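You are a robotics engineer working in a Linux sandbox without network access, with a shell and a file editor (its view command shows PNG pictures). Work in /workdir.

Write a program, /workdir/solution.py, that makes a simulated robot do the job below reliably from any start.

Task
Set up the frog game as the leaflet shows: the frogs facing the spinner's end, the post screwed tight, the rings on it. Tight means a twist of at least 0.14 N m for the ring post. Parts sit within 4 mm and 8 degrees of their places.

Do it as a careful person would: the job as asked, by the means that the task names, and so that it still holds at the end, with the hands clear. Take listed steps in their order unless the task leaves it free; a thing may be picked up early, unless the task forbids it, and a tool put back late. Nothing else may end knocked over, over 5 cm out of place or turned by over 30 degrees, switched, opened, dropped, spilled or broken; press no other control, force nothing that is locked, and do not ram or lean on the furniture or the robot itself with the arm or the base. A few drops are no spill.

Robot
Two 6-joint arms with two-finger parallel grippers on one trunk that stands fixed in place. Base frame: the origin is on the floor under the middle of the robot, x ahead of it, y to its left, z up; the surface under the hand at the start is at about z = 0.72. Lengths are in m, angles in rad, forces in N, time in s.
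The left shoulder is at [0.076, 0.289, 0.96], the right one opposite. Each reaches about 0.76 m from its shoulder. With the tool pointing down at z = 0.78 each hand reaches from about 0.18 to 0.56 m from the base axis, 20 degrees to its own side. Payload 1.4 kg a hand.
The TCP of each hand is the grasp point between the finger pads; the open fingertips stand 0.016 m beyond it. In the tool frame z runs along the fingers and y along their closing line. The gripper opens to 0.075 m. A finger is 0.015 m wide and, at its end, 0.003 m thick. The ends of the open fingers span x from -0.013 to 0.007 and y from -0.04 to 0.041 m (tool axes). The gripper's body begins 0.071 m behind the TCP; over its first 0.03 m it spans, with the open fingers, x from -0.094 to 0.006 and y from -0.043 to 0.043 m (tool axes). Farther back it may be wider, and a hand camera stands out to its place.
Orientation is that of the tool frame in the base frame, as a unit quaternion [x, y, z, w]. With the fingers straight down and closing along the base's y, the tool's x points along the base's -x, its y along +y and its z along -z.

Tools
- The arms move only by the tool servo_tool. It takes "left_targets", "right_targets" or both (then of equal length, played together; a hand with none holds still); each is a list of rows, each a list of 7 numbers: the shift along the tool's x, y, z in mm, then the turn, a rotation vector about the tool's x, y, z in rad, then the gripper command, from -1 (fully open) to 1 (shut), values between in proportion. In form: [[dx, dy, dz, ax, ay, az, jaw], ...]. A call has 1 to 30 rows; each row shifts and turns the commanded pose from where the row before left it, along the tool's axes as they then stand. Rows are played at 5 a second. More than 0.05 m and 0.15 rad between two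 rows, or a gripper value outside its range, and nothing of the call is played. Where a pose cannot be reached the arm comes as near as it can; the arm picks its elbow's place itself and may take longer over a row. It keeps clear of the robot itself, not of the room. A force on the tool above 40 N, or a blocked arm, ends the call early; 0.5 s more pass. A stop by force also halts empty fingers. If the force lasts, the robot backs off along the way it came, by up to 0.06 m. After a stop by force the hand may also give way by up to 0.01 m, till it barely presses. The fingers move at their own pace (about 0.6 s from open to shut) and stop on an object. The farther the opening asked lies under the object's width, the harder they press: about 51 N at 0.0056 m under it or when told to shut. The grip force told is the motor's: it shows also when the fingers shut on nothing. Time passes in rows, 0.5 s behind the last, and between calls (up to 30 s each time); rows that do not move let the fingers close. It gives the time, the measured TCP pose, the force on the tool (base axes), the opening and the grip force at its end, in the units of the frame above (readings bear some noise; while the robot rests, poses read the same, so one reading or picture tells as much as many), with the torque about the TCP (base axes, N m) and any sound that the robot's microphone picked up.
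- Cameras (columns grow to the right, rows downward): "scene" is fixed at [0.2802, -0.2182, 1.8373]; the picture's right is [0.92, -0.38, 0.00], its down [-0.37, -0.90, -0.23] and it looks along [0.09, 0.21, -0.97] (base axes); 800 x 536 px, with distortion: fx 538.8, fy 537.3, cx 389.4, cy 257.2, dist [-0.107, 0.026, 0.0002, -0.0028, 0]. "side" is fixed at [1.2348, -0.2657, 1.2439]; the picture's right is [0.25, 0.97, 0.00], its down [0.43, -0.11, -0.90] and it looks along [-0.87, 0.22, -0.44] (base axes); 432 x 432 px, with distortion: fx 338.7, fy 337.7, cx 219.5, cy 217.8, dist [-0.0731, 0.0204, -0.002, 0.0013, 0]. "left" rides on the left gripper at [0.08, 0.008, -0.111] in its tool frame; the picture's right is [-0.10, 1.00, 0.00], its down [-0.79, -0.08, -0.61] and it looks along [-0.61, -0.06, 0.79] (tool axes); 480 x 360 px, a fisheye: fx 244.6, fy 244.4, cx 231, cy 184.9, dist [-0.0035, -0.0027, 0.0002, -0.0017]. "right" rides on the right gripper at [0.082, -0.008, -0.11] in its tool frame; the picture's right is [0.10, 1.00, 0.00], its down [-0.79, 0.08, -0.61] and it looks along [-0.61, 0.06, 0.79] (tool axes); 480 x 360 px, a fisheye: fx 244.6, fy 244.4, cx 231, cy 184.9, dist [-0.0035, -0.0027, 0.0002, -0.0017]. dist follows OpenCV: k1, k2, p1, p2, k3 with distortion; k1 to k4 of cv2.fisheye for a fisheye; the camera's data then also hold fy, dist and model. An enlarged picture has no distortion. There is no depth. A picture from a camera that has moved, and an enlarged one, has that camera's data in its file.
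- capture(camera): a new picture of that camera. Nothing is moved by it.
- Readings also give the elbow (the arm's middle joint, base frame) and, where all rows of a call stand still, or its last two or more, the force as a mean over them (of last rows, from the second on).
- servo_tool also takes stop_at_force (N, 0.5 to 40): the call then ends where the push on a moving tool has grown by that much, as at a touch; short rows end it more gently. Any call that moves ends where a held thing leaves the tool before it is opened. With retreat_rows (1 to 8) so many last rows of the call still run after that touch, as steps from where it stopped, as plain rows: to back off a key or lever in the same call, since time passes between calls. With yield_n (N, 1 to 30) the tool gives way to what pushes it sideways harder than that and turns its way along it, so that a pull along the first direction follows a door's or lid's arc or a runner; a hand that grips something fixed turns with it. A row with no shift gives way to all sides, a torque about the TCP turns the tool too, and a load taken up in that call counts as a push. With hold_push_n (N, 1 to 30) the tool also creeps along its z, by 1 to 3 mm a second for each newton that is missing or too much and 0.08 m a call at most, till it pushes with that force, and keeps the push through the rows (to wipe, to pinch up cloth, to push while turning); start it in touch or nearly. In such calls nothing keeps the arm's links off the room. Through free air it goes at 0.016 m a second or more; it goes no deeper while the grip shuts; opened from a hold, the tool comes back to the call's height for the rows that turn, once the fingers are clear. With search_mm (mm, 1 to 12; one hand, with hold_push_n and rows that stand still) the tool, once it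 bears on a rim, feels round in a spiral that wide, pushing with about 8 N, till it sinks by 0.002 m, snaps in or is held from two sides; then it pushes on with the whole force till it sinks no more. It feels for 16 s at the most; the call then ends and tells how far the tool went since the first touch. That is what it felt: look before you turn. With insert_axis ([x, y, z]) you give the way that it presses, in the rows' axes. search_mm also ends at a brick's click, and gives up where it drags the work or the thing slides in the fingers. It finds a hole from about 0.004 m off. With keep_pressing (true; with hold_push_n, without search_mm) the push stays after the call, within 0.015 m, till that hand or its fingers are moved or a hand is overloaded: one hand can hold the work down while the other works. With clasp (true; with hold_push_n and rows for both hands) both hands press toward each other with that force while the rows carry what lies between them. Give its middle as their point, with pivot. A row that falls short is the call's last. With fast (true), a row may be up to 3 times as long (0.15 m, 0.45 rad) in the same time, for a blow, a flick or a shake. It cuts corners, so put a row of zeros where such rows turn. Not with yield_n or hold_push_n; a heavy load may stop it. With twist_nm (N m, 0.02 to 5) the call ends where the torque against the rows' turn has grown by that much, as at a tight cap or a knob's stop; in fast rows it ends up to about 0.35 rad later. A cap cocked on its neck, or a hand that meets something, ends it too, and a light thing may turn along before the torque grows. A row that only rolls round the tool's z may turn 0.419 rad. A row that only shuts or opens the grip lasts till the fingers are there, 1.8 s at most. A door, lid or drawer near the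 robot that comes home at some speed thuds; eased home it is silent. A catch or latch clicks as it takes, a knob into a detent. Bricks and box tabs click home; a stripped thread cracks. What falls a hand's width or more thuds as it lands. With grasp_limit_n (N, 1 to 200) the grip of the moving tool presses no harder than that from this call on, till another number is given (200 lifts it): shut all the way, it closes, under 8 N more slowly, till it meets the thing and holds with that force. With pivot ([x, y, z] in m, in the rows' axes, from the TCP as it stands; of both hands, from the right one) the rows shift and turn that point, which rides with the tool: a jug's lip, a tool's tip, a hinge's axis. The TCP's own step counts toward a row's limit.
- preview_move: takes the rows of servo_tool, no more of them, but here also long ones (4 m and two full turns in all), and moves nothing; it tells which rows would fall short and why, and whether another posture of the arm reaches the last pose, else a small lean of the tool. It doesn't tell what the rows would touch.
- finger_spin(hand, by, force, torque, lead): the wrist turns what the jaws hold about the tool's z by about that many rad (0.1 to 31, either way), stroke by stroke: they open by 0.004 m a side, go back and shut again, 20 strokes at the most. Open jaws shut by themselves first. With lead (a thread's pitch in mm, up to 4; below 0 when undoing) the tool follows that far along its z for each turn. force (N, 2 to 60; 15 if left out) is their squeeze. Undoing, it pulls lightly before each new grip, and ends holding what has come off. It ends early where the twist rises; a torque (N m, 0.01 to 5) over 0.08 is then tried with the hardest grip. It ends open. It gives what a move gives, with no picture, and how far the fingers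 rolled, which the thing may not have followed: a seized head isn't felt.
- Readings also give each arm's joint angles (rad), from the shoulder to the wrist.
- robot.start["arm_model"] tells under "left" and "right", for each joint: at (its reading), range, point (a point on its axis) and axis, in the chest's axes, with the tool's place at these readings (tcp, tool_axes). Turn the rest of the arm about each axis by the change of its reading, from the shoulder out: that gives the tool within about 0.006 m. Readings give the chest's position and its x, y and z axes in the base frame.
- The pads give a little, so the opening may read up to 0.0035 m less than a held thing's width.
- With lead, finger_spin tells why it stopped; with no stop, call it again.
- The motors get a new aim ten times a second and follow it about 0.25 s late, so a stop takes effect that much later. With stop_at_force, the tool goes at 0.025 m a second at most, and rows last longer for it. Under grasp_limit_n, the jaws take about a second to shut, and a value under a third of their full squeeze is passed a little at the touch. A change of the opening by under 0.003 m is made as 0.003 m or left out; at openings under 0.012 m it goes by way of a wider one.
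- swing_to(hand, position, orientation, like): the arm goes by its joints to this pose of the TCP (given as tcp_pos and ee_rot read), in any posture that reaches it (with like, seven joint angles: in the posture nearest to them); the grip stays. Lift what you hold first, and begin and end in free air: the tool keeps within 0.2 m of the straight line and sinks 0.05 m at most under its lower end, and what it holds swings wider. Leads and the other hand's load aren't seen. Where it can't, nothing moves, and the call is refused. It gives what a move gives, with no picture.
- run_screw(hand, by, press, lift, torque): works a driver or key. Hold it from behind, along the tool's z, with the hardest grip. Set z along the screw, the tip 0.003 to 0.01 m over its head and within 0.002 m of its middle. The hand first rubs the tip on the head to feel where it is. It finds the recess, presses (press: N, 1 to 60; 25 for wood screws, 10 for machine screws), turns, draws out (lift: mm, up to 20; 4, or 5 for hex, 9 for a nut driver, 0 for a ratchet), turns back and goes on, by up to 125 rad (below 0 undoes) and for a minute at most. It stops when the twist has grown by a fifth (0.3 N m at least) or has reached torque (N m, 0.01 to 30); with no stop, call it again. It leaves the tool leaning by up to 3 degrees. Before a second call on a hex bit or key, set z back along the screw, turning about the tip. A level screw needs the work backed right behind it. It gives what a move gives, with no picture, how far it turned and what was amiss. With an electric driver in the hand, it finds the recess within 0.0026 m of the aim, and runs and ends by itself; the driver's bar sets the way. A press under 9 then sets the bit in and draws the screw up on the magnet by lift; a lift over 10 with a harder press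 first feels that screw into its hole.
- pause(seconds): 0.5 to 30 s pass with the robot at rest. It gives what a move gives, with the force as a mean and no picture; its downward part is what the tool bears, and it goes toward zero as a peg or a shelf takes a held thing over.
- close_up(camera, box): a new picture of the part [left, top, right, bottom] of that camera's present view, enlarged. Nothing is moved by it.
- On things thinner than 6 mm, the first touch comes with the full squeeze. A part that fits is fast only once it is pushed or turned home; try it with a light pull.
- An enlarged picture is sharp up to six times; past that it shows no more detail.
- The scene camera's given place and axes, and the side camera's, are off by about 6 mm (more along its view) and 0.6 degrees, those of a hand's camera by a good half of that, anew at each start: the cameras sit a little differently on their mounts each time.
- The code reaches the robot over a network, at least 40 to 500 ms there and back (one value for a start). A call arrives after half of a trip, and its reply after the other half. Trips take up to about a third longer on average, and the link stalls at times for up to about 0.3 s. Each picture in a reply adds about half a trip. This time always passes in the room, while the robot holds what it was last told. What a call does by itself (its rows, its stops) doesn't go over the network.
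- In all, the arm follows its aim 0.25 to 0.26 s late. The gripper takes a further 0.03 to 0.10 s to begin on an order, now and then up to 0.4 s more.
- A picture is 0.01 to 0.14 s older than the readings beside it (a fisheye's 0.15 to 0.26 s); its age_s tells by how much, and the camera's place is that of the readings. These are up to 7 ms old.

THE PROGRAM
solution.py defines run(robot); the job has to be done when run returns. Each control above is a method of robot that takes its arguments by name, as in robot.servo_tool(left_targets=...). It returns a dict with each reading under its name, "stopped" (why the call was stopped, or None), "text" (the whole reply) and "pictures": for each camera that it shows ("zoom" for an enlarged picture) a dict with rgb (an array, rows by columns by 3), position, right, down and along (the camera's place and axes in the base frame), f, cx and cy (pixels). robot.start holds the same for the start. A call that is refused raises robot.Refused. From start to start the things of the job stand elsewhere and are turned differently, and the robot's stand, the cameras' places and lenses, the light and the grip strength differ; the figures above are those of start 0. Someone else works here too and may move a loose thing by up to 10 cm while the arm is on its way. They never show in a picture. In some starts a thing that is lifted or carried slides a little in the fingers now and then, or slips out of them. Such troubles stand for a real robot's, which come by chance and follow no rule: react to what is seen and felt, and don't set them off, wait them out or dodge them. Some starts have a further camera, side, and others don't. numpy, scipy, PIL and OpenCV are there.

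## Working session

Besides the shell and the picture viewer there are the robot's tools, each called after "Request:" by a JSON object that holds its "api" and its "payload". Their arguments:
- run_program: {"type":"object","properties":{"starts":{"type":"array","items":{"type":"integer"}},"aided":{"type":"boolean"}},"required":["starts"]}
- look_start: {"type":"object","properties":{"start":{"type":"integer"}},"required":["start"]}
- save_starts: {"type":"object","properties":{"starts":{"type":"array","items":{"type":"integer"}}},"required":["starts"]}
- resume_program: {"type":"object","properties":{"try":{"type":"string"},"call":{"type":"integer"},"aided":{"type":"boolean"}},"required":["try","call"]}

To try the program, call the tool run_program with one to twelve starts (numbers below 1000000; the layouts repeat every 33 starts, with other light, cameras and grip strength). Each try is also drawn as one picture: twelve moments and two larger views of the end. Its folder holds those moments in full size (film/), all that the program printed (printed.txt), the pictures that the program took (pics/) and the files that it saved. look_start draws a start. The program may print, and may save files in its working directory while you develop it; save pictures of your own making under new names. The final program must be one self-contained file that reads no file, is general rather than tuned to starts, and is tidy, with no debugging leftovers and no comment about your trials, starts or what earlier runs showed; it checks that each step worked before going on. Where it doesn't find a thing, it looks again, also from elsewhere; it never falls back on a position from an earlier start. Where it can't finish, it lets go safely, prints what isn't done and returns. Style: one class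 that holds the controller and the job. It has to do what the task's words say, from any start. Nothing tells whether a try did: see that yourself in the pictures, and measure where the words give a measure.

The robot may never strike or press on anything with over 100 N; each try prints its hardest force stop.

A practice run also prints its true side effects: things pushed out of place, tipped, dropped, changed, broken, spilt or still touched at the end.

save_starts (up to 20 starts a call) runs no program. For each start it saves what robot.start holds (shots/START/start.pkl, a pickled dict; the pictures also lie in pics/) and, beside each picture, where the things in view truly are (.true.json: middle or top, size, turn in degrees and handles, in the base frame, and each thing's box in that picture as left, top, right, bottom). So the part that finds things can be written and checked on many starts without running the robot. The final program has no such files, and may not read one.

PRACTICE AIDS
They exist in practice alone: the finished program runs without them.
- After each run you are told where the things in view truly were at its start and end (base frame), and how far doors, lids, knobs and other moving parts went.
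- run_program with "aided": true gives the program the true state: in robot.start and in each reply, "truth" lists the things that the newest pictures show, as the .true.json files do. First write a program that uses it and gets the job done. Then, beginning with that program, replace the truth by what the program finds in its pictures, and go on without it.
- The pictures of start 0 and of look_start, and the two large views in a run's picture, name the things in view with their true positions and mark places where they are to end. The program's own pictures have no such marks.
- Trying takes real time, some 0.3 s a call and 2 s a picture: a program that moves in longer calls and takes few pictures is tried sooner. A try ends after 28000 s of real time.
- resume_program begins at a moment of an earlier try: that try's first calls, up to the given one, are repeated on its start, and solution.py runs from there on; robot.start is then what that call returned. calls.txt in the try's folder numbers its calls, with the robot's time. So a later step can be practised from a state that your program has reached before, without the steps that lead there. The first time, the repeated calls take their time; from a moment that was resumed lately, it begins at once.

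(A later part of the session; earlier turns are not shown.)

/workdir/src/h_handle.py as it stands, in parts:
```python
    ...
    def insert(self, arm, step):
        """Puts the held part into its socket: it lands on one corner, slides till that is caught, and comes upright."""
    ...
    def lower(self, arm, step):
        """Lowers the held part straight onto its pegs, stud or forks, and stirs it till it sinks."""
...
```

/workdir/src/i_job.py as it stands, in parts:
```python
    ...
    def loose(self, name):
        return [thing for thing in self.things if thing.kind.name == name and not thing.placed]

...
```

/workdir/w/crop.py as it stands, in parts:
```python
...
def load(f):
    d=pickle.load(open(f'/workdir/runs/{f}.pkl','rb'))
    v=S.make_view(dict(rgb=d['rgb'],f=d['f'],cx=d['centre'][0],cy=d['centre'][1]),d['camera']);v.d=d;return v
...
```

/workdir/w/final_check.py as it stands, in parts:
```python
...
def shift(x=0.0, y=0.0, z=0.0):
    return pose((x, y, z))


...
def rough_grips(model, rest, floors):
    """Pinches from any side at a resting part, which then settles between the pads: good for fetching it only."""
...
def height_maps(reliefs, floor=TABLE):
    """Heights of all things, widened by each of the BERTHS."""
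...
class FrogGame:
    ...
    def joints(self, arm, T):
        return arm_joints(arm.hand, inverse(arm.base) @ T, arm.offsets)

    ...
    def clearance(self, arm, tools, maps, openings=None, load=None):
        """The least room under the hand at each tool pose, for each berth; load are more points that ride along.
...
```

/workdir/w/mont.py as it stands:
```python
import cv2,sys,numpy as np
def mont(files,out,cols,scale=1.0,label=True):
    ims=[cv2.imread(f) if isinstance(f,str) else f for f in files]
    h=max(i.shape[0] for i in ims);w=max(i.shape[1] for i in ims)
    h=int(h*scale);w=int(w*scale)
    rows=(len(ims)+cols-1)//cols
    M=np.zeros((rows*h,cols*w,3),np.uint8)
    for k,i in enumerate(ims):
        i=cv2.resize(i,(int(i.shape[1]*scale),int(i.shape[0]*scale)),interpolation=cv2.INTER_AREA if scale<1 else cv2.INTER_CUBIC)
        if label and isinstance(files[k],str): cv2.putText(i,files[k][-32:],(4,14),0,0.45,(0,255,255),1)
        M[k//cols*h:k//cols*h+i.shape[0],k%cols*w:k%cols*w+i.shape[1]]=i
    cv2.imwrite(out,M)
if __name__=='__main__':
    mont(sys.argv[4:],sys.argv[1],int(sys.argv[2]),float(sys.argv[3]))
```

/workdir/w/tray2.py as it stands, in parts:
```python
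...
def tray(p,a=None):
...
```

View /workdir/runs/061_start23/film.png

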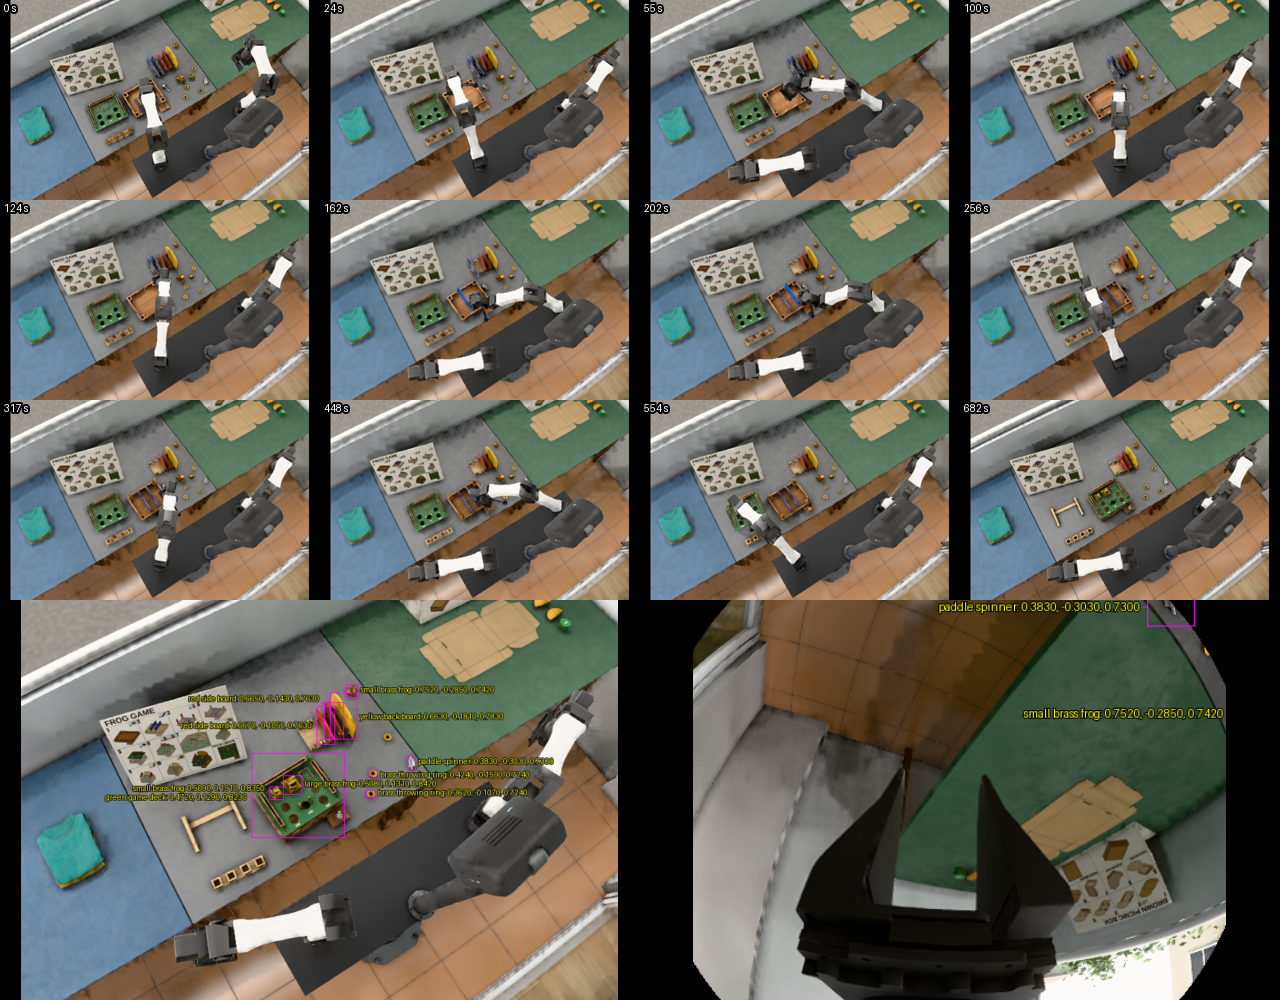

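```bash
cd /workdir && cat w/ck.py; cat src/d_arm.py; sed -n 1,166p src/b_parts.py
```

```text
"""load a checkpoint offline"""
import sys,os,pickle,glob
import numpy as np
def load(f,mod='solution'):
    sys.path.insert(0,'/workdir')
    cwd=os.getcwd();os.makedirs('/tmp/ck',exist_ok=True);os.chdir('/tmp/ck')
    S=__import__(mod);os.chdir(cwd)
    g=S.FrogGame.__new__(S.FrogGame);g.kinds=S.make_kinds()
    u=S._U(open(f,'rb'));u.kinds=g.kinds;n,tag,st=u.load();vars(g).update(st);g.plate=S.relief(S.trunk_shape(),np.eye(4))
    g.guard=S.height_maps([S.relief(S.trunk_shape(),S.shift(x=-0.002,z=0.010))],0.0)
    for t in g.things:t.relief=None
    if abs(g.tray.T[2,3]-S.TABLE)<0.001:
        for t in g.things:
            if t.placed:t.T=S.shift(z=0.002)@t.T
        for a in g.arms:a.base=S.shift(z=0.002)@a.base
    g.note=lambda *a,**k:None
    return S,g
# ---------------------------------------------------------------- arms

HANDS = ('left', 'right')
SIDE = {'left': 1.0, 'right': -1.0}
DOWN = np.diag([-1.0, 1.0, -1.0])
SHOULDER_OUT, UPPER_ARM, FOREARM, WRIST_DROP = 0.02, 0.264, np.array([0.245, 0.06]), 0.074
WRIST_TO_TCP = np.array([0.044, 0.0, 0.1663])
JOINT_LOW = np.array([-2.58, -1.535, 0.035, -1.535, -1.535, -2.059])
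JOINT_HIGH = np.array([2.58, 2.059, 3.054, 1.535, 1.535, 2.059])
PLAY = np.array([4.8, 7.0, 4.5, 3.2, 3.5, 3.0]) * 1e-3     # how far a joint trails its command
BACKLASH = np.array([1.8, 0, 0, 0, 0, 0]) * 1e-3           # the part of that which its reading does not show
STIFFNESS = np.array([80.0, 80.0, 80.0, 10.0, 10.0, 10.0])  # N m per rad
SIGHTING = np.repeat((1.0 * MM, 0.25 * DEG), 3)             # how well a look at the tray tells the tool's pose
OPEN, EMPTY = 75 * MM, 2 * MM


def arm_base(hand):
    return np.array([0.06, 0.3 * SIDE[hand], 0.96])


def trunk_shape():
    """The room round the robot's trunk and shoulders that a hand has to keep out of."""
    return shape([box((0, 170), (-460, 460), (0, 868), 'black', edges=False)]
                 + [rod((60, y, 0), (60, y, 1020), 68, 'black') for y in (-300, 300)])


def joints_read(reply, hand):
    """The six joint angles of a reply, counted the same way round for both arms."""
    q, s = reply[hand + '_joint angles'], SIDE[hand]
    return np.array([-s * q[0], q[1], q[3], q[4], s * (q[5] - np.pi / 2), s * q[6]])


def arm_chain(hand, q):
    """The tool's pose for joint angles q, and a point on each joint's axis with that axis."""
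    R = turn(Z * q[0])
    across = R[:, 1]
    shoulder = arm_base(hand) + SHOULDER_OUT * R[:, 0]
    elbow = shoulder + R @ turn(Y * q[1]) @ (Z * UPPER_ARM)
    bend = elbow + R @ turn(Y * (q[1] + q[2] - np.pi / 2)) @ [FOREARM[0], 0, FOREARM[1]]
    R = R @ turn(Y * (q[1] + q[2] + q[3] - np.pi))
    wrist = bend - WRIST_DROP * R[:, 2]
    rolled = R @ turn(X * q[4]) @ turn(Z * q[5])
    axes = rolled @ DOWN
    return (pose(wrist + axes @ WRIST_TO_TCP, axes), np.array([arm_base(hand), shoulder, elbow, bend, wrist, wrist]),
            np.array([Z, across, across, across, R[:, 0], rolled[:, 2]]))


def arm_joints(hand, T, offsets=np.zeros(6)):
    """Joint readings for tool poses (one or a stack), and the room left before a limit: about rad, below 0 if none."""
    wrist = T[..., :3, 3] - T[..., :3, :3] @ WRIST_TO_TCP - arm_base(hand)
    swing = np.arctan2(wrist[..., 1], wrist[..., 0])
    c, s = np.cos(swing)[..., None], np.sin(swing)[..., None]
    R = T[..., :3, :3] @ DOWN
    row0, row1, row2 = c * R[..., 0, :] + s * R[..., 1, :], c * R[..., 1, :] - s * R[..., 0, :], R[..., 2, :]
    pitch = np.arctan2(row0[..., 2], row2[..., 2])
    lean, roll = -np.arcsin(np.clip(row1[..., 2], -1, 1)), np.arctan2(row1[..., 0], row1[..., 1])
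    out = np.hypot(wrist[..., 0], wrist[..., 1]) - SHOULDER_OUT + WRIST_DROP * np.sin(pitch)
    up = wrist[..., 2] + WRIST_DROP * np.cos(pitch)
    span, fore = np.hypot(out, up), np.linalg.norm(FOREARM)
    fold = np.arccos(np.clip((span ** 2 - UPPER_ARM ** 2 - fore ** 2) / (2 * UPPER_ARM * fore), -1, 1))
    lift = np.arctan2(out, up) - np.arctan2(fore * np.sin(fold), UPPER_ARM + fore * np.cos(fold))
    elbow = fold + np.arctan2(FOREARM[1], FOREARM[0])
    q = np.stack([swing, lift, elbow, pitch + np.pi - lift - elbow, lean, roll], -1)
    room = np.minimum(np.minimum(q - JOINT_LOW, JOINT_HIGH - q) - np.abs(offsets), 2).min(-1)
    bent = np.minimum((UPPER_ARM + fore - span) * 12, (fold - offsets[2] - 0.2) * 0.4)
    return q - offsets, np.minimum(room, bent)


def arm_slopes(hand, q, point):
    """How a point that rides on the tool shifts, and how the tool turns, with each joint (base axes)."""
    _, places, axes = arm_chain(hand, q)
    return np.r_[np.cross(axes, point - places).T, axes.T]


def error_slopes(hand, q):
    """How the tool's pose changes, in units of SIGHTING, with the joints' offsets and the base's shift and tilt."""
    point = arm_chain(hand, q)[0][:3, 3]
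    tilts = np.r_[np.cross([X, Y], point - arm_base(hand)).T, np.eye(3, 2)]
    return np.c_[arm_slopes(hand, q, point), np.eye(6, 3), tilts] / SIGHTING[:, None]


def pose_read(reply, hand):
    return pose(reply[hand + '_tcp_pos'], Rotation.from_quat(reply[hand + '_ee_rot']).as_matrix())


def row_length(A, B):
    """The way from A to B in longest rows."""
    step = gap(A, B)
    return max(np.linalg.norm(step[:3]) / 0.044, np.linalg.norm(step[3:]) / 0.135)


def paced(total):
    """Where rows end along a way of total length: a soft start, at most 1 a row and a very soft end."""
    for count in itertools.count(2):
        k = np.arange(count)
        steps = np.minimum(np.minimum(1, 0.6 * (k + 1)), 0.06 * 3.0 ** k[::-1])
        if steps.sum() >= total:
            return np.cumsum(steps) * total / steps.sum()


# ---------------------------------------------------------------- the kit; x to the right, y to the back, z up

def frame(middle, inner, wall, z, stuff, **how):
    """Four walls round a rectangular opening."""
    (x, y), (a, b) = middle, np.array(inner) / 2
    return ([box((x + s * a, x + s * (a + wall)), (y - b - wall, y + b + wall), z, stuff, **how) for s in (1, -1)]
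            + [box((x - a, x + a), (y + s * b, y + s * (b + wall)), z, stuff, **how) for s in (1, -1)])


CORNERS = [(-103, 83), (103, 83), (103, -83), (-103, -83)]
STUD = np.array([85, -128, 8])


def tray_shape():
    pieces = [box((-120, 120), (-100, 100), (0, 8), 'wood', pitch=4),
              box((50, 120), (-150, -100), (0, 8), 'wood', pitch=3),
              rod(STUD, STUD + 10 * Z, 2.9, 'steel', pitch=1), rim(STUD + 10.9 * Z, 2.1, 'steel', slope=1, pitch=1.3)]
    for corner in CORNERS:
        pieces += frame(corner, (18.8, 18.8), 7.6, (8, 36), 'wood', pitch=3)
    for s in (1, -1):
        pieces += [box((s * 120, s * 112), (-66, 66), (8, 36), 'wood', pitch=4),
                   box((-86, 86), (s * 100, s * 92), (8, 36), 'wood', pitch=4)]
        pieces += [box((x, x + 5), (s * 92, s * 84), (8, 36), 'wood', pitch=2.5) for x in (-40.4, -28.6, 23.6, 35.4)]
    return shape(pieces)


def deck_shape():
    """The deck, with its top at z = 0."""
    pieces = [box((-120, 120), (-100, 100), (-8, 0), 'green', bevel=0, pitch=4), rim((0, -48, 0), -14.9, 'green')]
    pieces += [rim((x, y, 0), -4.25, 'green') for x, y in CORNERS]
    pieces += frame((0, 36), (45.2, 51.2), 3, (0, 6), 'wood', pitch=4)
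    pieces += frame((0, 85), (170.8, 6.8), 4, (0, 20), 'wood', pitch=5)
    for s in (1, -1):
        pieces += [rim((s * 60, y, 0), -15.9, 'green', pitch=3) for y in (-18, -66)]
        pieces += frame((s * 60, 40), (31.2, 35.2), 3, (0, 6), 'wood', pitch=4)
        pieces += frame((s * 103, 0), (6.8, 130.8), 4, (0, 12), 'wood', pitch=5)
        xs = (s * 16.5, s * 22.5)
        pieces.append(box(xs, (-56.7, -39.3), (0, 15.4), 'brass', bevel=0.3, pitch=3))
        prong = ((3.8, 15.4), (8.7, 15.4), (8.7, 28), (6.1, 28), (3.8, 24))
        pieces += [block([(x, -48 + t * y, z) for x in xs for y, z in prong], 'brass', bevel=0.3, pitch=3)
                   for t in (1, -1)]
    return shape(pieces)


def stand_shape():
    """What the deck lies on at first, in the deck's frame."""
    return shape([box((s * 82, s * 94), (-70, 70), (-30, -8), 'pale') for s in (1, -1)]
                 + [box((-82, 82), (15, 37), (-30, -22), 'pale')])


DIVIDER = [(-91, 0), (91, 0), (91, 44), (-91, 44)]
SIDE_BOARD = [(-65, 0), (65, 0), (65, 75), (40, 75), (-65, 36)]
BACK_BOARD = [(s * x, z) for s in (1, -1) for x, z in ((85, 0), (85, 82), (72, 96.8), (52, 106.7), (27, 113), (0, 115))]
RACKED = [('divider', 76), ('divider', 38), ('side board', 0), ('side board', -38), ('back board', -76)]
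BOARDS = {'divider': (DIVIDER, 'blue'), 'side board': (SIDE_BOARD, 'red'), 'back board': (BACK_BOARD, 'yellow')}
LEG_SLOTS = (-78, -26, 26, 78)


def board_pieces(name, y=0, z=0):
    profile, stuff = BOARDS[name]
    return [block(sorted({(a, y + side, z + b) for a, b in profile for side in (-3, 3)}), stuff, pitch=2.5)]


def rack_pieces():
    return [box((-55, 55), (-90, 90), (0, 6), 'pale', pitch=4)] + [
        box((s * 43, s * 55), (y + t * 3.4, y + t * 9.2), (6, 28), 'pale', pitch=4)
        for _, y in RACKED for s in (1, -1) for t in (1, -1)]


def leg_pieces(x=0, z=0):
    foot = np.array([x, 0, z])
    tip = np.r_[circle(foot + 87 * Z, 3.9, 12)[0], circle(foot + 90 * Z, 1.2, 12)[0]]
    return [box((x - 9, x + 9), (-9, 9), (z, z + 75), 'wood', bevel=1.1, pitch=1.5), block(tip, 'brass', edges=False),
            rod(foot + 75 * Z, foot + 87 * Z, 3.9, 'brass', pitch=1), rim(foot + 87 * Z, 3.9, 'brass', pitch=1)]


def leg_rack_pieces():
    return [box((-98, 98), (-20, 20), (0, 5), 'pale', pitch=3)] + [
        wall for x in LEG_SLOTS for wall in frame((x, 0), (21, 21), 5, (5, 20), 'pale', pitch=3)]


def frog_shape(width, depth):
    """A frog that faces -y."""
    eggs = [((0, 1.3, 10.2), (10.8, 14.1, 9), -31, 'brass'), ((0, -4.2, 25.5), (10.8, 9.4, 4), -47, 'brass'),
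            ((0, -7.9, 17.4), (10.4, 9.1, 4.2), 6, 'brass'), ((0, -8.6, 21.2), (8.7, 5.2, 3.9), -10, 'mouth')]
    for s in (1, -1):
        eggs += [((s * 6.5, -2.2, 29.6), (3, 3, 3), 0, 'brass'), ((s * 11, 6.8, 5.4), (3.6, 8.3, 6.1), 18, 'brass'),
                 ((s * 9.3, -9.1, 6), (2.3, 2.3, 7.1), 0, 'brass')]
    scale = width / 30
    return shape([box((-width / 2, width / 2), (-depth / 2, depth / 2), (0, 12), 'brass', pitch=1.3)],
                 [(np.array(middle) * scale + 12 * Z, np.array(radii) * scale, lean, stuff)
                  for middle, radii, lean, stuff in eggs])


def spinner_shape():
    """The spinner about its middle, with the axle along x."""
    paddle = np.array(list(itertools.product((-14.5, 14.5), (-13, 13), (-1.5, 1.5))))
    return shape([rod(-26 * X, 26 * X, 3, 'steel', pitch=1)]
                 + [rim(s * 27 * X, 2, 'steel', axis=s * X, slope=1, pitch=0.6) for s in (1, -1)]
                 + [block(paddle @ turn(X * s * 45 * DEG), 'steel', bevel=0.4, pitch=1.5) for s in (1, -1)])


def ring_shape():
    outer, inner = circle((0, 0, 0), 14.5, 12)[0], circle((0, 0, 1.2), 7.2, 12)[0]
    pieces = [block([*outer[[k - 1, k]], *inner[[k - 1, k]], *(outer[[k - 1, k]] + 9 * Z),
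                     *(inner[[k - 1, k]] + 6.6 * Z)], 'brass', edges=False) for k in range(12)]
    for s in (1, -1):
        pieces += [rim(Z * (4.5 + s * 4.5), 14.5, 'brass', axis=s * Z, pitch=1.5),
                   rim(Z * (4.5 + s * 4.5), -8.15, 'brass', axis=s * Z, slope=1, pitch=2.5),
                   rim(Z * (4.5 + s * 3.3), -7, 'brass', axis=s * Z, pitch=1.5)]
    return shape(pieces)


def post_shape():
    foot = circle((0, 0, 0), 13.7, 6)[0]
    tip = np.r_[circle(60 * Z, 5.7, 12)[0], circle(63 * Z, 3, 12)[0]]
    return shape([block(np.r_[foot, foot + 13.4 * Z], 'steel', bevel=0, pitch=1.2), block(tip, 'steel', edges=False),
                  rod(13.4 * Z, 60 * Z, 5.7, 'steel'), rim(60 * Z, 5.7, 'steel', pitch=1.5),
                  rim(63 * Z, 3, 'steel', slope=1)])


# ---------------------------------------------------------------- the hand; lengths in mm along the tool's axes

FINGER = [(16, 6.0, -5.0, 0.0, 2.3), (8, 6.5, -14.3, 0.1, 3.6), (-2, 7.2, -22.5, 0.35, 5.0),
          (-12, 7.9, -29.2, 0.6, 6.1), (-22, 8.6, -36.6, 0.85, 9.5), (-34, 9.4, -45.4, 1.15, 14.0),
          (-46, 10.2, -53.1, 1.45, 18.5), (-62, 11.2, -63.0, 1.85, 24.0)]
SIGHT = np.array([-0.3, 0.0, 0.954])  # a line of sight of the hand's camera that passes the fingers
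PAD = np.array([0.0, 0.0, 10.0])
TIP_CORNERS = np.array([[6.0, 0.0, 16.0], [-6.0, 0.0, 16.0]])


def finger_pieces(side, gap_mm):
    """One finger as the hand's camera sees it; a row of FINGER is z, near x, far x, inner y and outer y."""
    cuts = [[(x, side * (gap_mm / 2 + y), z) for x in (near, far) for y in (inner, outer)]
            for z, near, far, inner, outer in FINGER]
    return [block(a + b, 'black', bevel=0, pitch=1.2) for a, b in zip(cuts, cuts[1:])]


@functools.lru_cache(None)
def fingers_shape(gap_mm):
    model = shape(finger_pieces(1, gap_mm) + finger_pieces(-1, gap_mm)
                  + [box((-94, 10), (-70, 70), (-110, -63), 'black', edges=False)])
    rows, model.creases = model.rows, False
    model.rows = rows[((np.abs(rows[:, 5]) > 0.2) & (rows[:, 2] > -30 * MM)) | (rows[:, 2] > 14 * MM)]
    return model


def hand_points(hand):
    """Points round the hand (m), the way each goes as the jaws open, and the room that each wants under it."""
    rows = []
    for z in (16, 11, 5, -1, -8, -15, -22, -29, -36, -43, -50):
        share = (16 - z) / 66
        xs = np.linspace(6 + 4 * share, -6 - 88 * share, 2 + int(share * 5))
        rows += [(x, s * y, z, s, 3 * share) for s in (1, -1) for y in (0, 3 + 20 * share)
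                 for x in (xs if y else xs[[0, -1]])]
    rows += [(x, y, -52, 0, 6) for x in np.linspace(12, -98, 7) for y in (-18, -6, 6, 18)]
    rows += [(x, s * y, z, 0, 6) for x in np.linspace(12, -98, 7) for s in (1, -1) for y, z in ((34, -56), (48, -62))]
    rows += [(x, y, z, 0, 6) for x in (12, -98) for y in (-46, -30, -15, 0, 15, 30, 46) for z in (-75, -100)]
    rows += [(88 + x, 8 * SIDE[hand] + y, -117 + z, 0, 6) for y in (-14, -5, 5, 14)
             for x, z in ((19, 0), (10, 10), (0, 19), (-10, 10), (-19, 0), (10, -10), (0, -19))]
    rows += [(x, 8 * SIDE[hand] + y, -110, 0, 6) for x in range(0, 70, 11) for y in (-5, 5)]
    rows += [(*p, 0, 6) for z, radius in ((-135, 42), (-175, 60)) for p in circle((-44, 0, z), radius, 14)[0]]
    rows = np.array(rows, float)
    return Record(points=rows[:, :3] * MM, opening=np.outer(rows[:, 3] / 2, Y), margin=rows[:, 4] * MM)
```

```bash
cd /workdir && ls runs/061_start24 | tail -30 | tr '\n' ' '; ls runs/061_start25 | grep -E "v0(48|49|50)" | tr '\n' ' '; sed -n '/^\[476 /,/^\[523 /p' runs/061_start25/trace.txt | cut -c1-170; sed -n '/^\[405 /,/^\[421 /p' runs/061_start24/trace.txt | cut -c1-170
```

```text
v0347.jpg v0347.pkl v0353.jpg v0353.pkl v0355.jpg v0355.pkl v0361.jpg v0361.pkl v0364.jpg v0364.pkl v0371.jpg v0371.pkl v0375.jpg v0375.pkl v0378.jpg v0378.pkl v0380.jpg v0380.pkl v0391.jpg v0391.pkl v0393.jpg v0393.pkl v0401.jpg v0401.pkl v0408.jpg v0408.pkl v0420.jpg v0420.pkl v0426.jpg v0426.pkl v0480.jpg v0480.pkl v0482.jpg v0482.pkl v0492.jpg v0492.pkl v0494.jpg v0494.pkl v0495.jpg v0495.pkl v0496.jpg v0496.pkl v0497.jpg v0497.pkl v0498.jpg v0498.pkl v0499.jpg v0499.pkl v0500.jpg v0500.pkl v0501.jpg v0501.pkl v0502.jpg v0502.pkl v0503.jpg v0503.pkl v0505.jpg v0505.pkl v0507.jpg v0507.pkl v0509.jpg v0509.pkl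 [476 1097s] locate deck sup=0.84 n=276 sh=0.20 off=[ 3.78 -1.61  1.    0.03  0.27 -0.17]
[476 1097s] inspect sup=0.92 n=164 sh=0.59 off=[ 0.79 -1.19  0.65 -0.59 -0.13 -0.05]
[476 1097s]   other sup=0.83 n=225 sh=0.80 off=[ 1.43 -4.14 -2.24 -3.46 -1.66 -1.06] z=[1.27 0.79 0.86] astray=False
== checkpoint 13 call 476 cpu 118
[476 1097s] plan side board hand=left cost=3.3 rest=False tilt=50.0 rough=False
[480 1113s] locate side board sup=1.00 n=194 sh=0.93 off=[ 0.43 -1.02  1.17 -0.15  0.06  0.32]
[482 1119s] edge-on sup=0.74 n=122 sh=1.00 off=[0.49 2.72 0.81 0.22 0.01 0.55]
[485 1125s] at grip index=28 closing=90.0 miss=[ 0.34 -0.27  0.8  -0.04 -0.08 -0.06]
[486 1126s] shut width=5.1 force=55.6 miss=[ 0.43 -0.12  0.85 -0.04 -0.08 -0.06]
[488] REPLY stopped in row 5 (left hand): the held thing left the tool; the commanded pose is now the measured one []
[489 1137s] TROUBLE the left arm was stopped: stopped in row 5 (left hand): the held thing left the tool; the commanded pose is now the measured one 
[492 1144s] locate side board sup=0.24 n=151 sh=0.67 off=[ -0.62 -61.91   0.13  -0.11   0.28 -13.75]
[494 1152s] search 
[495 1152s] search 
[496 1152s] search 
[497 1152s] search 
[498 1152s] search 
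[499 1152s] search 
[500 1152s] search 
[501 1152s] search 
[502 1152s] search 
[503 1152s] search 
[505 1162s] search 
[507 1166s] search 
[509 1169s] search 
[511 1173s] search 
[514 1184s] search 
[516 1188s] search 
[518 1192s] search 
[520 1197s] search 
[523 1207s] search 
[405 815s] plan small frog hand=left cost=2.86 rest=False tilt=42.0 rough=False
[408 827s] locate small frog sup=0.87 n=238 sh=0.99 off=[-5.92  4.86  1.95  0.52 -0.15  0.27]
[412 832s] at grip index=23 closing=180.0 miss=[ 0.61 -0.04  0.1  -0.05  0.13  0.02]
[413 833s] shut width=28.8 force=59.3 miss=[ 0.57 -0.3   0.13  0.09  0.12  0.29]
[415] REPLY stopped in row 6 (left hand): the held thing left the tool; the commanded pose is now the measured one []
[416 840s] TROUBLE the left arm was stopped: stopped in row 6 (left hand): the held thing left the tool; the commanded pose is now the measured one 
[420 852s] locate small frog sup=0.14 n=110 sh=0.44 off=[ 0.33 -1.88  0.05  0.7  -0.13  5.37]
[420 852s] spot small frog sup=0.82 n=224 sh=1.00 at=[399.95 -58.05 739.65]
[420 852s] TROUBLE no way was found to take the small frog to its place 
[421 855s] TROUBLE no way was found to take the small frog to its place 
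```

```bash
cd /workdir && python3 w/mont.py w/m.png 3 0.6 runs/061_start24/v0408.jpg runs/061_start24/v0420.jpg runs/061_start24/v0426.jpg runs/061_start25/v0492.jpg runs/061_start25/v0495.jpg $(ls runs/061_start25/v06*.jpg | tail -1); sed -n 486,491p runs/061_start25/calls.txt | cut -c1-900
```

```text
486 1126.0 s servo_tool
487 1128.7 s servo_tool
488 1135.7 s servo_tool
489 1136.7 s swing_to
490 1138.6 s pause
491 1144.0 s servo_tool
```

View /workdir/w/m.png

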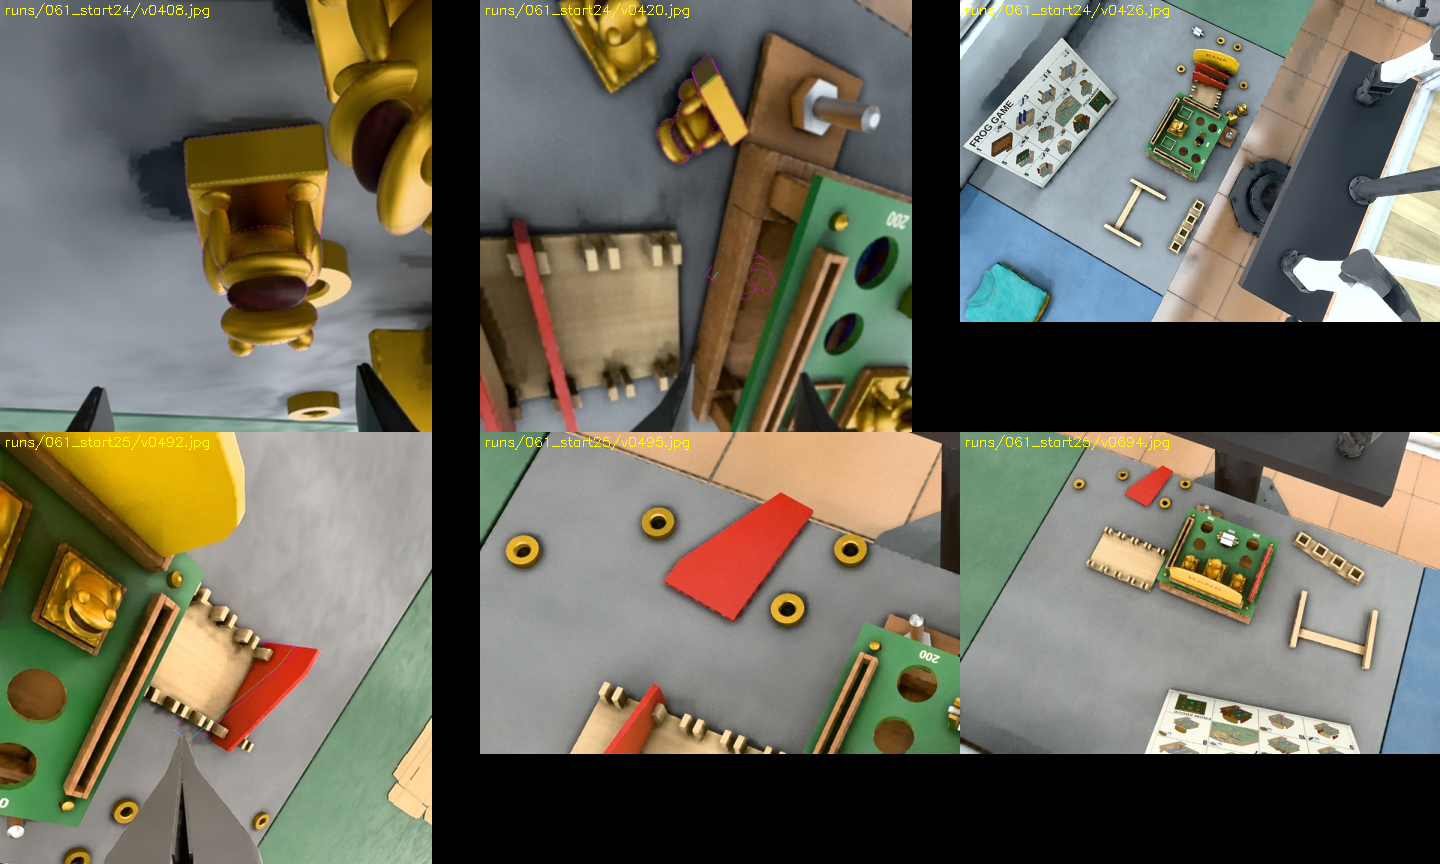

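```bash
cd /workdir && python3 - <<'E'
import pickle,numpy as np
np.set_printoptions(precision=3,suppress=True,linewidth=170)
for s,rng,h in ((25,range(485,491),'left'),(24,range(412,418),'left')):
    L=pickle.load(open(f'runs/061_start{s}/log.pkl','rb'))
    for e in L:
        if e['n'] in rng:
            r=e['reply'];print(e['n'],e['call'],r.get('clock'),np.array(r[h+'_tcp_pos']),r[h+'_gripper_width'],len(e['kw'].get(h+'_targets',[])),r['text'][:300].replace('\n',' | ') if r.get('stopped') else '')
            if r.get('stopped'):print(np.array(e['kw'][h+'_targets'])[:8]);print([l for l in r['text'].split('\n') if 'sound' in l.lower() or 'heard' in l.lower() or 'thud' in l.lower()])
E
grep -h "left the tool" runs/0[4-6]*/trace.txt | grep -c REPLY; for f in runs/0[4-6]*/trace.txt; do awk -v f=$f '/\] plan /{p=$4" "$5} /TROUBLE.*(left the tool|has slipped)/{print f, p, $0}' $f | cut -c1-140; done
```

```text
485 servo_tool 1124.7 [ 0.49  -0.124  0.762] 0.0219 2 
486 servo_tool 1126.0 [ 0.49  -0.124  0.761] 0.0051 1 
487 servo_tool 1128.7 [ 0.49  -0.122  0.819] 0.0051 9 
488 servo_tool 1135.7 [ 0.478 -0.063  0.969] 0.0 18 clock: 1135.7 | left_tcp_pos: [0.4777, -0.0629, 0.9687] | left_ee_rot: [-0.02, 0.919, 0.011, 0.395] | left_contact_force: [0.2, 0.2, 1.1] | left_moment: [0.0, -0.02, -0.05] | left_gripper_width: 0.0 | left_grip_force: 43.0 | left_joint angles: [0.843, 0.752, 0.0, 0.962, 0.843, 2.171, 0.702] | left_elbow: [0.193, 0.
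[[-14.651   5.164 -17.627  -0.003   0.004   0.004   1.   ]
 [-25.78    9.625 -31.543   0.      0.      0.      1.   ]
 [-23.61   12.307 -32.299   0.      0.      0.      1.   ]
 [-18.124  21.565 -21.696   0.002   0.017  -0.005   1.   ]
 [-18.208  37.062  -0.395   0.025   0.027  -0.042   1.   ]
 [-12.69   39.553  -4.59    0.025   0.023  -0.038   1.   ]
 [ -7.444  40.283  -8.193   0.028   0.016  -0.037   1.   ]
 [ -1.688  40.18  -11.291   0.031   0.008  -0.035   1.   ]]
[]
489 swing_to 1136.7 [ 0.479 -0.064  0.973] 0.0 0 
490 pause 1138.6 [ 0.479 -0.064  0.972] 0.0 0 
412 servo_tool 832.3 [ 0.407 -0.18   0.741] 0.0458 2 
413 servo_tool 833.4 [ 0.407 -0.18   0.741] 0.0288 1 
414 servo_tool 835.9 [ 0.405 -0.173  0.792] 0.0288 9 
415 servo_tool 838.9 [ 0.502 -0.019  0.899] 0.0 16 clock: 838.9 | left_tcp_pos: [0.5018, -0.0186, 0.8994] | left_ee_rot: [0.245, 0.901, -0.109, 0.342] | left_contact_force: [-0.7, -0.3, 0.1] | left_moment: [0.03, 0.01, 0.0] | left_gripper_width: 0.0 | left_grip_force: 45.0 | left_joint angles: [0.628, 0.62, 0.0, 1.464, 0.325, 1.607, 0.086] | left_elbow: [0.2001, 0.
[[-10.782  -0.686 -20.834   0.001   0.008  -0.001   1.   ]
 [  0.279  36.031 -22.932  -0.066   0.004  -0.086   1.   ]
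 [ -2.221  38.54  -20.909  -0.069  -0.008  -0.091   1.   ]
 [ -2.995  38.838 -20.225  -0.07   -0.01   -0.092   1.   ]
 [ -3.798  39.123 -19.506  -0.071  -0.011  -0.093   1.   ]
 [ -4.627  39.391 -18.752  -0.072  -0.013  -0.094   1.   ]
 [ -5.483  39.64  -17.961  -0.073  -0.016  -0.096   1.   ]
 [ -6.365  39.867 -17.132  -0.074  -0.018  -0.097   1.   ]]
[]
416 swing_to 839.8 [ 0.503 -0.018  0.901] 0.0 0 
417 pause 841.5 [ 0.502 -0.018  0.902] 0.0 0 
24
runs/041_start3/trace.txt large frog [337 705s] TROUBLE the right arm was stopped: stopped in row 6 (right hand): the held thing left the to
runs/041_start3/trace.txt large frog [346 723s] TROUBLE the right arm was stopped: stopped in row 6 (right hand): the held thing left the to
runs/041_start3/trace.txt large frog [378 805s] TROUBLE the right arm was stopped: stopped in row 15 (right hand): the held thing left the t
runs/043_start3/trace.txt large frog [338 709s] TROUBLE the right arm was stopped: stopped in row 4 (right hand): the held thing left the to
runs/045_start3/trace.txt small frog [358 754s] TROUBLE the right arm was stopped: stopped in row 8 (right hand): the held thing left the to
runs/048_start3/trace.txt small frog [381 807s] TROUBLE the right arm was stopped: stopped in row 9 (right hand): the held thing left the to
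runs/054_start17/trace.txt spinner hand=left [43 124s] TROUBLE the left arm was stopped: stopped in row 5 (left hand): the held thing left t
runs/054_start17/trace.txt post hand=right [222 487s] TROUBLE the right arm was stopped: stopped in row 19 (right hand): the held thing left
runs/054_start17/trace.txt post hand=left [265 589s] TROUBLE the left arm was stopped: stopped in row 5 (left hand): the held thing left the
runs/059_start34/trace.txt post hand=right [223 408s] TROUBLE the post has slipped 
runs/059_start34/trace.txt small frog [491 916s] TROUBLE the left arm was stopped: stopped in row 6 (left hand): the held thing left the too
runs/059_start34/trace.txt small frog [541 1014s] TROUBLE the small frog has slipped 
runs/059_start36/trace.txt ring hand=right [545 1147s] TROUBLE the right arm was stopped: stopped in row 7 (right hand): the held thing left
runs/059_start40/trace.txt post hand=right [228 409s] TROUBLE the right arm was stopped: stopped in row 5 (right hand): the held thing left 
runs/060_start40/trace.txt post hand=right [203 363s] TROUBLE the right arm was stopped: stopped in row 9 (right hand): the held thing left 
runs/060_start41/trace.txt small frog [345 806s] TROUBLE the left arm was stopped: stopped in row 6 (left hand): the held thing left the too
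runs/060_start42/trace.txt large frog [41 86s] TROUBLE the right arm was stopped: stopped in row 9 (right hand): the held thing left the too
runs/060_start44/trace.txt spinner hand=right [474 859s] TROUBLE the right arm was stopped: stopped in row 6 (right hand): the held thing le
runs/060_start44/trace.txt spinner hand=right [485 877s] TROUBLE the right arm was stopped: stopped in row 7 (right hand): the held thing le
runs/061_start21/trace.txt large frog [305 625s] TROUBLE the left arm was stopped: stopped in row 6 (left hand): the held thing left the too
runs/061_start24/trace.txt post hand=right [263 493s] TROUBLE the right arm was stopped: stopped in row 6 (right hand): the held thing left 
runs/061_start24/trace.txt small frog [416 840s] TROUBLE the left arm was stopped: stopped in row 6 (left hand): the held thing left the too
runs/061_start25/trace.txt side board [489 1137s] TROUBLE the left arm was stopped: stopped in row 5 (left hand): the held thing left the to
runs/061_start42/trace.txt small frog [333 639s] TROUBLE the small frog has slipped 
runs/061_start42/trace.txt small frog [391 744s] TROUBLE the right arm was stopped: stopped in row 9 (right hand): the held thing left the t
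runs/061_start42/trace.txt back board [453 850s] TROUBLE the right arm was stopped: stopped in row 7 (right hand): the held thing left the t
```

```bash
cd /workdir && cat > w/an23.py <<'E'
import sys,glob;sys.path.insert(0,'/workdir/w')
from ck import *
S,g=load(glob.glob('/workdir/runs/061_start23/ck_*_10_*.pkl')[0])
th=g.loose('small frog')[0];k=th.kind;arm=g.arms[1]
print(th.T)
maps=g.maps([th])
tools=th.T@k.grips
tilt=np.degrees(np.arccos(-tools[:,2,2]))
room=g.joints(arm,tools)[1];room2=g.joints(arm,S.shift(z=0.035)@tools)[1]
cl=g.clearance(arm,tools,maps,k.openings)
cl0=g.clearance(arm,tools,S.height_maps([]),k.openings)
o=np.argsort(-room)
az=np.degrees(np.arctan2(tools[:,1,2],tools[:,0,2]))
for i in o:
    if cl0[0,i]>-0.004 and room[i]>-0.2:print(i,'tilt %.0f az %.0f room %.3f %.3f cl %.1f free %.1f cost %.1f'%(tilt[i],az[i],room[i],room2[i],cl[0,i]*1e3,cl0[0,i]*1e3,k.costs[i]), 'camup' if tools[i,2,0]>0 else 'camdown')
print(arm.offsets,arm.base)
E
python3 w/an23.py
```

```text
[[-0.45 -0.89  0.    0.76]
 [ 0.89 -0.45  0.   -0.28]
 [ 0.    0.    1.    0.72]
 [ 0.    0.    0.    1.  ]]
726 tilt 56 az -3 room -0.077 -0.077 cl 2.6 free 2.6 cost 6.0 camdown
774 tilt 56 az 12 room -0.077 -0.077 cl 2.6 free 2.6 cost 6.0 camdown
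678 tilt 56 az -18 room -0.137 -0.120 cl 2.6 free 2.6 cost 6.0 camdown
725 tilt 52 az -3 room -0.176 -0.167 cl 14.3 free 14.3 cost 6.0 camdown
701 tilt 52 az -3 room -0.185 -0.167 cl 3.1 free 3.1 cost 5.0 camdown
[-0.01  0.01 -0.01 -0.09 -0.01  0.06] [[ 1.    0.   -0.01 -0.02]
 [ 0.    1.    0.    0.01]
 [ 0.01 -0.    1.    0.  ]
 [ 0.    0.    0.    1.  ]]
```

```bash
cd /workdir && cat > w/an24.py <<'E'
import sys,glob;sys.path.insert(0,'/workdir/w')
from ck import *
import cv2
S,g=load(glob.glob('/workdir/runs/061_start24/ck_*_9_*.pkl')[0])
v=pickle.load(open('/workdir/runs/061_start24/v0420.pkl','rb'))
for t in g.loose('small frog'):print(t.T[:3,3])
print([(n,T[:3,3].round(3)) for n,T in v['things'] if n=='small frog'],v['T'])
ths=g.loose('small frog');th=max(ths,key=lambda t:t.T[1,3]) 
keep=[T for n,T in v['things'] if n=='small frog']
for t,T in zip(ths,keep):t.T=T
th=min(ths,key=lambda t:t.T[2,2]);k=th.kind
print(th.T,'tray',g.tray.T[:3,3])
maps=g.maps([th])
def rep(G,op,tag):
  for arm in g.arms:
    tools=th.T@G
    tilt=np.degrees(np.arccos(-tools[:,2,2]))
    room=g.joints(arm,tools)[1];room2=g.joints(arm,S.shift(z=0.035)@tools)[1]
    ok=np.flatnonzero((np.minimum(room,room2)>0.04)&(tools[:,2,2]<-0.1))
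    cl=g.clearance(arm,tools[ok],maps,op[ok])
    print(tag,arm.hand,len(G),len(ok),(cl>0).sum(1))
    for j in np.argsort(-cl[0])[:5]:
        i=ok[j];print('  ',i,'tilt %.0f az %.0f closing %s room %.2f cl %s op %.0f'%(tilt[i],np.degrees(np.arctan2(tools[i,1,2],tools[i,0,2])),tools[i,:3,1].round(2),room[i],(cl[:,j]*1e3).round(1),op[i]*1e3))
rep(k.grips,k.openings,'now')
R=S.rough_grips(k.model,S.shift(z=-S.TABLE)@th.T,(3,8,14))
rep(np.array([r[0] for r in R]),np.array([r[2] for r in R]),'rough')
im=np.clip((g.maps()[0]-S.TABLE)/0.12*255,0,255).astype(np.uint8)[100:350,250:500]
cv2.imwrite('/workdir/w/m.png',cv2.resize(cv2.applyColorMap(im[::-1,::-1].copy(),cv2.COLORMAP_JET),None,fx=3,fy=3,interpolation=0))
E
python3 w/an24.py
```

```text
[ 0.41 -0.27  0.72]
[ 0.39 -0.12  0.72]
[('small frog', array([ 0.4 , -0.06,  0.74])), ('small frog', array([ 0.4 , -0.12,  0.72]))] [[-0.62 -0.25  0.74  0.4 ]
 [-0.78  0.2  -0.59 -0.06]
 [-0.   -0.95 -0.31  0.74]
 [ 0.    0.    0.    1.  ]]
[[-0.62 -0.22  0.75  0.4 ]
 [-0.78  0.17 -0.6  -0.06]
 [ 0.   -0.96 -0.28  0.74]
 [ 0.    0.    0.    1.  ]] tray [0.52 0.08 0.72]
now left 776 16 [0 0 0]
   175 tilt 76 az -7 closing [-0.22  0.17 -0.96] room 0.13 cl [-19.5 -30.3 -64.4] op 50
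   174 tilt 79 az 7 closing [-0.22  0.17 -0.96] room 0.19 cl [-22.  -22.  -22.5] op 50
   187 tilt 76 az -7 closing [ 0.22 -0.17  0.96] room 0.46 cl [-30.2 -30.2 -30.2] op 50
   186 tilt 79 az 7 closing [ 0.22 -0.17  0.96] room 0.31 cl [-38.4 -38.4 -55.1] op 50
   137 tilt 16 az -38 closing [0.62 0.78 0.  ] room 0.29 cl [-43.1 -76.  -76. ] op 46
now right 776 60 [0 0 0]
   175 tilt 76 az -7 closing [-0.22  0.17 -0.96] room 0.42 cl [-19.5 -30.3 -64.4] op 50
   137 tilt 16 az -38 closing [0.62 0.78 0.  ] room 0.48 cl [-43.1 -76.  -76. ] op 46
   123 tilt 12 az 142 closing [-0.62 -0.78  0.  ] room 0.17 cl [-43.3 -73.2 -75.7] op 46
   124 tilt 2 az -38 closing [-0.62 -0.78  0.  ] room 0.28 cl [-44.7 -63.8 -74.7] op 46
   138 tilt 30 az -38 closing [0.62 0.78 0.  ] room 0.51 cl [-46.5 -76.9 -76.9] op 46
rough left 864 423 [23  9  2]
   780 tilt 2 az -120 closing [ 0.87 -0.5   0.  ] room 0.08 cl [14.   8.5  3.7] op 71
   781 tilt 10 az -120 closing [ 0.87 -0.5   0.  ] room 0.15 cl [ 12.7   8.3 -19.4] op 71
   49 tilt 10 az -90 closing [ 1. -0. -0.] room 0.15 cl [ 12.7 -15.4 -24.5] op 63
   853 tilt 10 az -105 closing [ 0.97 -0.26 -0.  ] room 0.15 cl [ 12.7   3.3 -19.4] op 68
   701 tilt 36 az 45 closing [-0.71  0.71  0.  ] room 0.08 cl [10.8  3.7 -4.3] op 72
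rough right 864 480 [50 31 17]
   773 tilt 36 az 60 closing [-0.87  0.5  -0.  ] room 0.67 cl [14.  10.8 10.8] op 71
   772 tilt 32 az 60 closing [-0.87  0.5  -0.  ] room 0.64 cl [14.  10.1  8. ] op 71
   845 tilt 36 az 75 closing [-0.97  0.26  0.  ] room 0.64 cl [ 14.    8.2 -13.5] op 68
   846 tilt 40 az 75 closing [-0.97  0.26  0.  ] room 0.66 cl [14.  11.7 10.5] op 68
   774 tilt 40 az 60 closing [-0.87  0.5  -0.  ] room 0.70 cl [12.6 11.4 11.4] op 71
```

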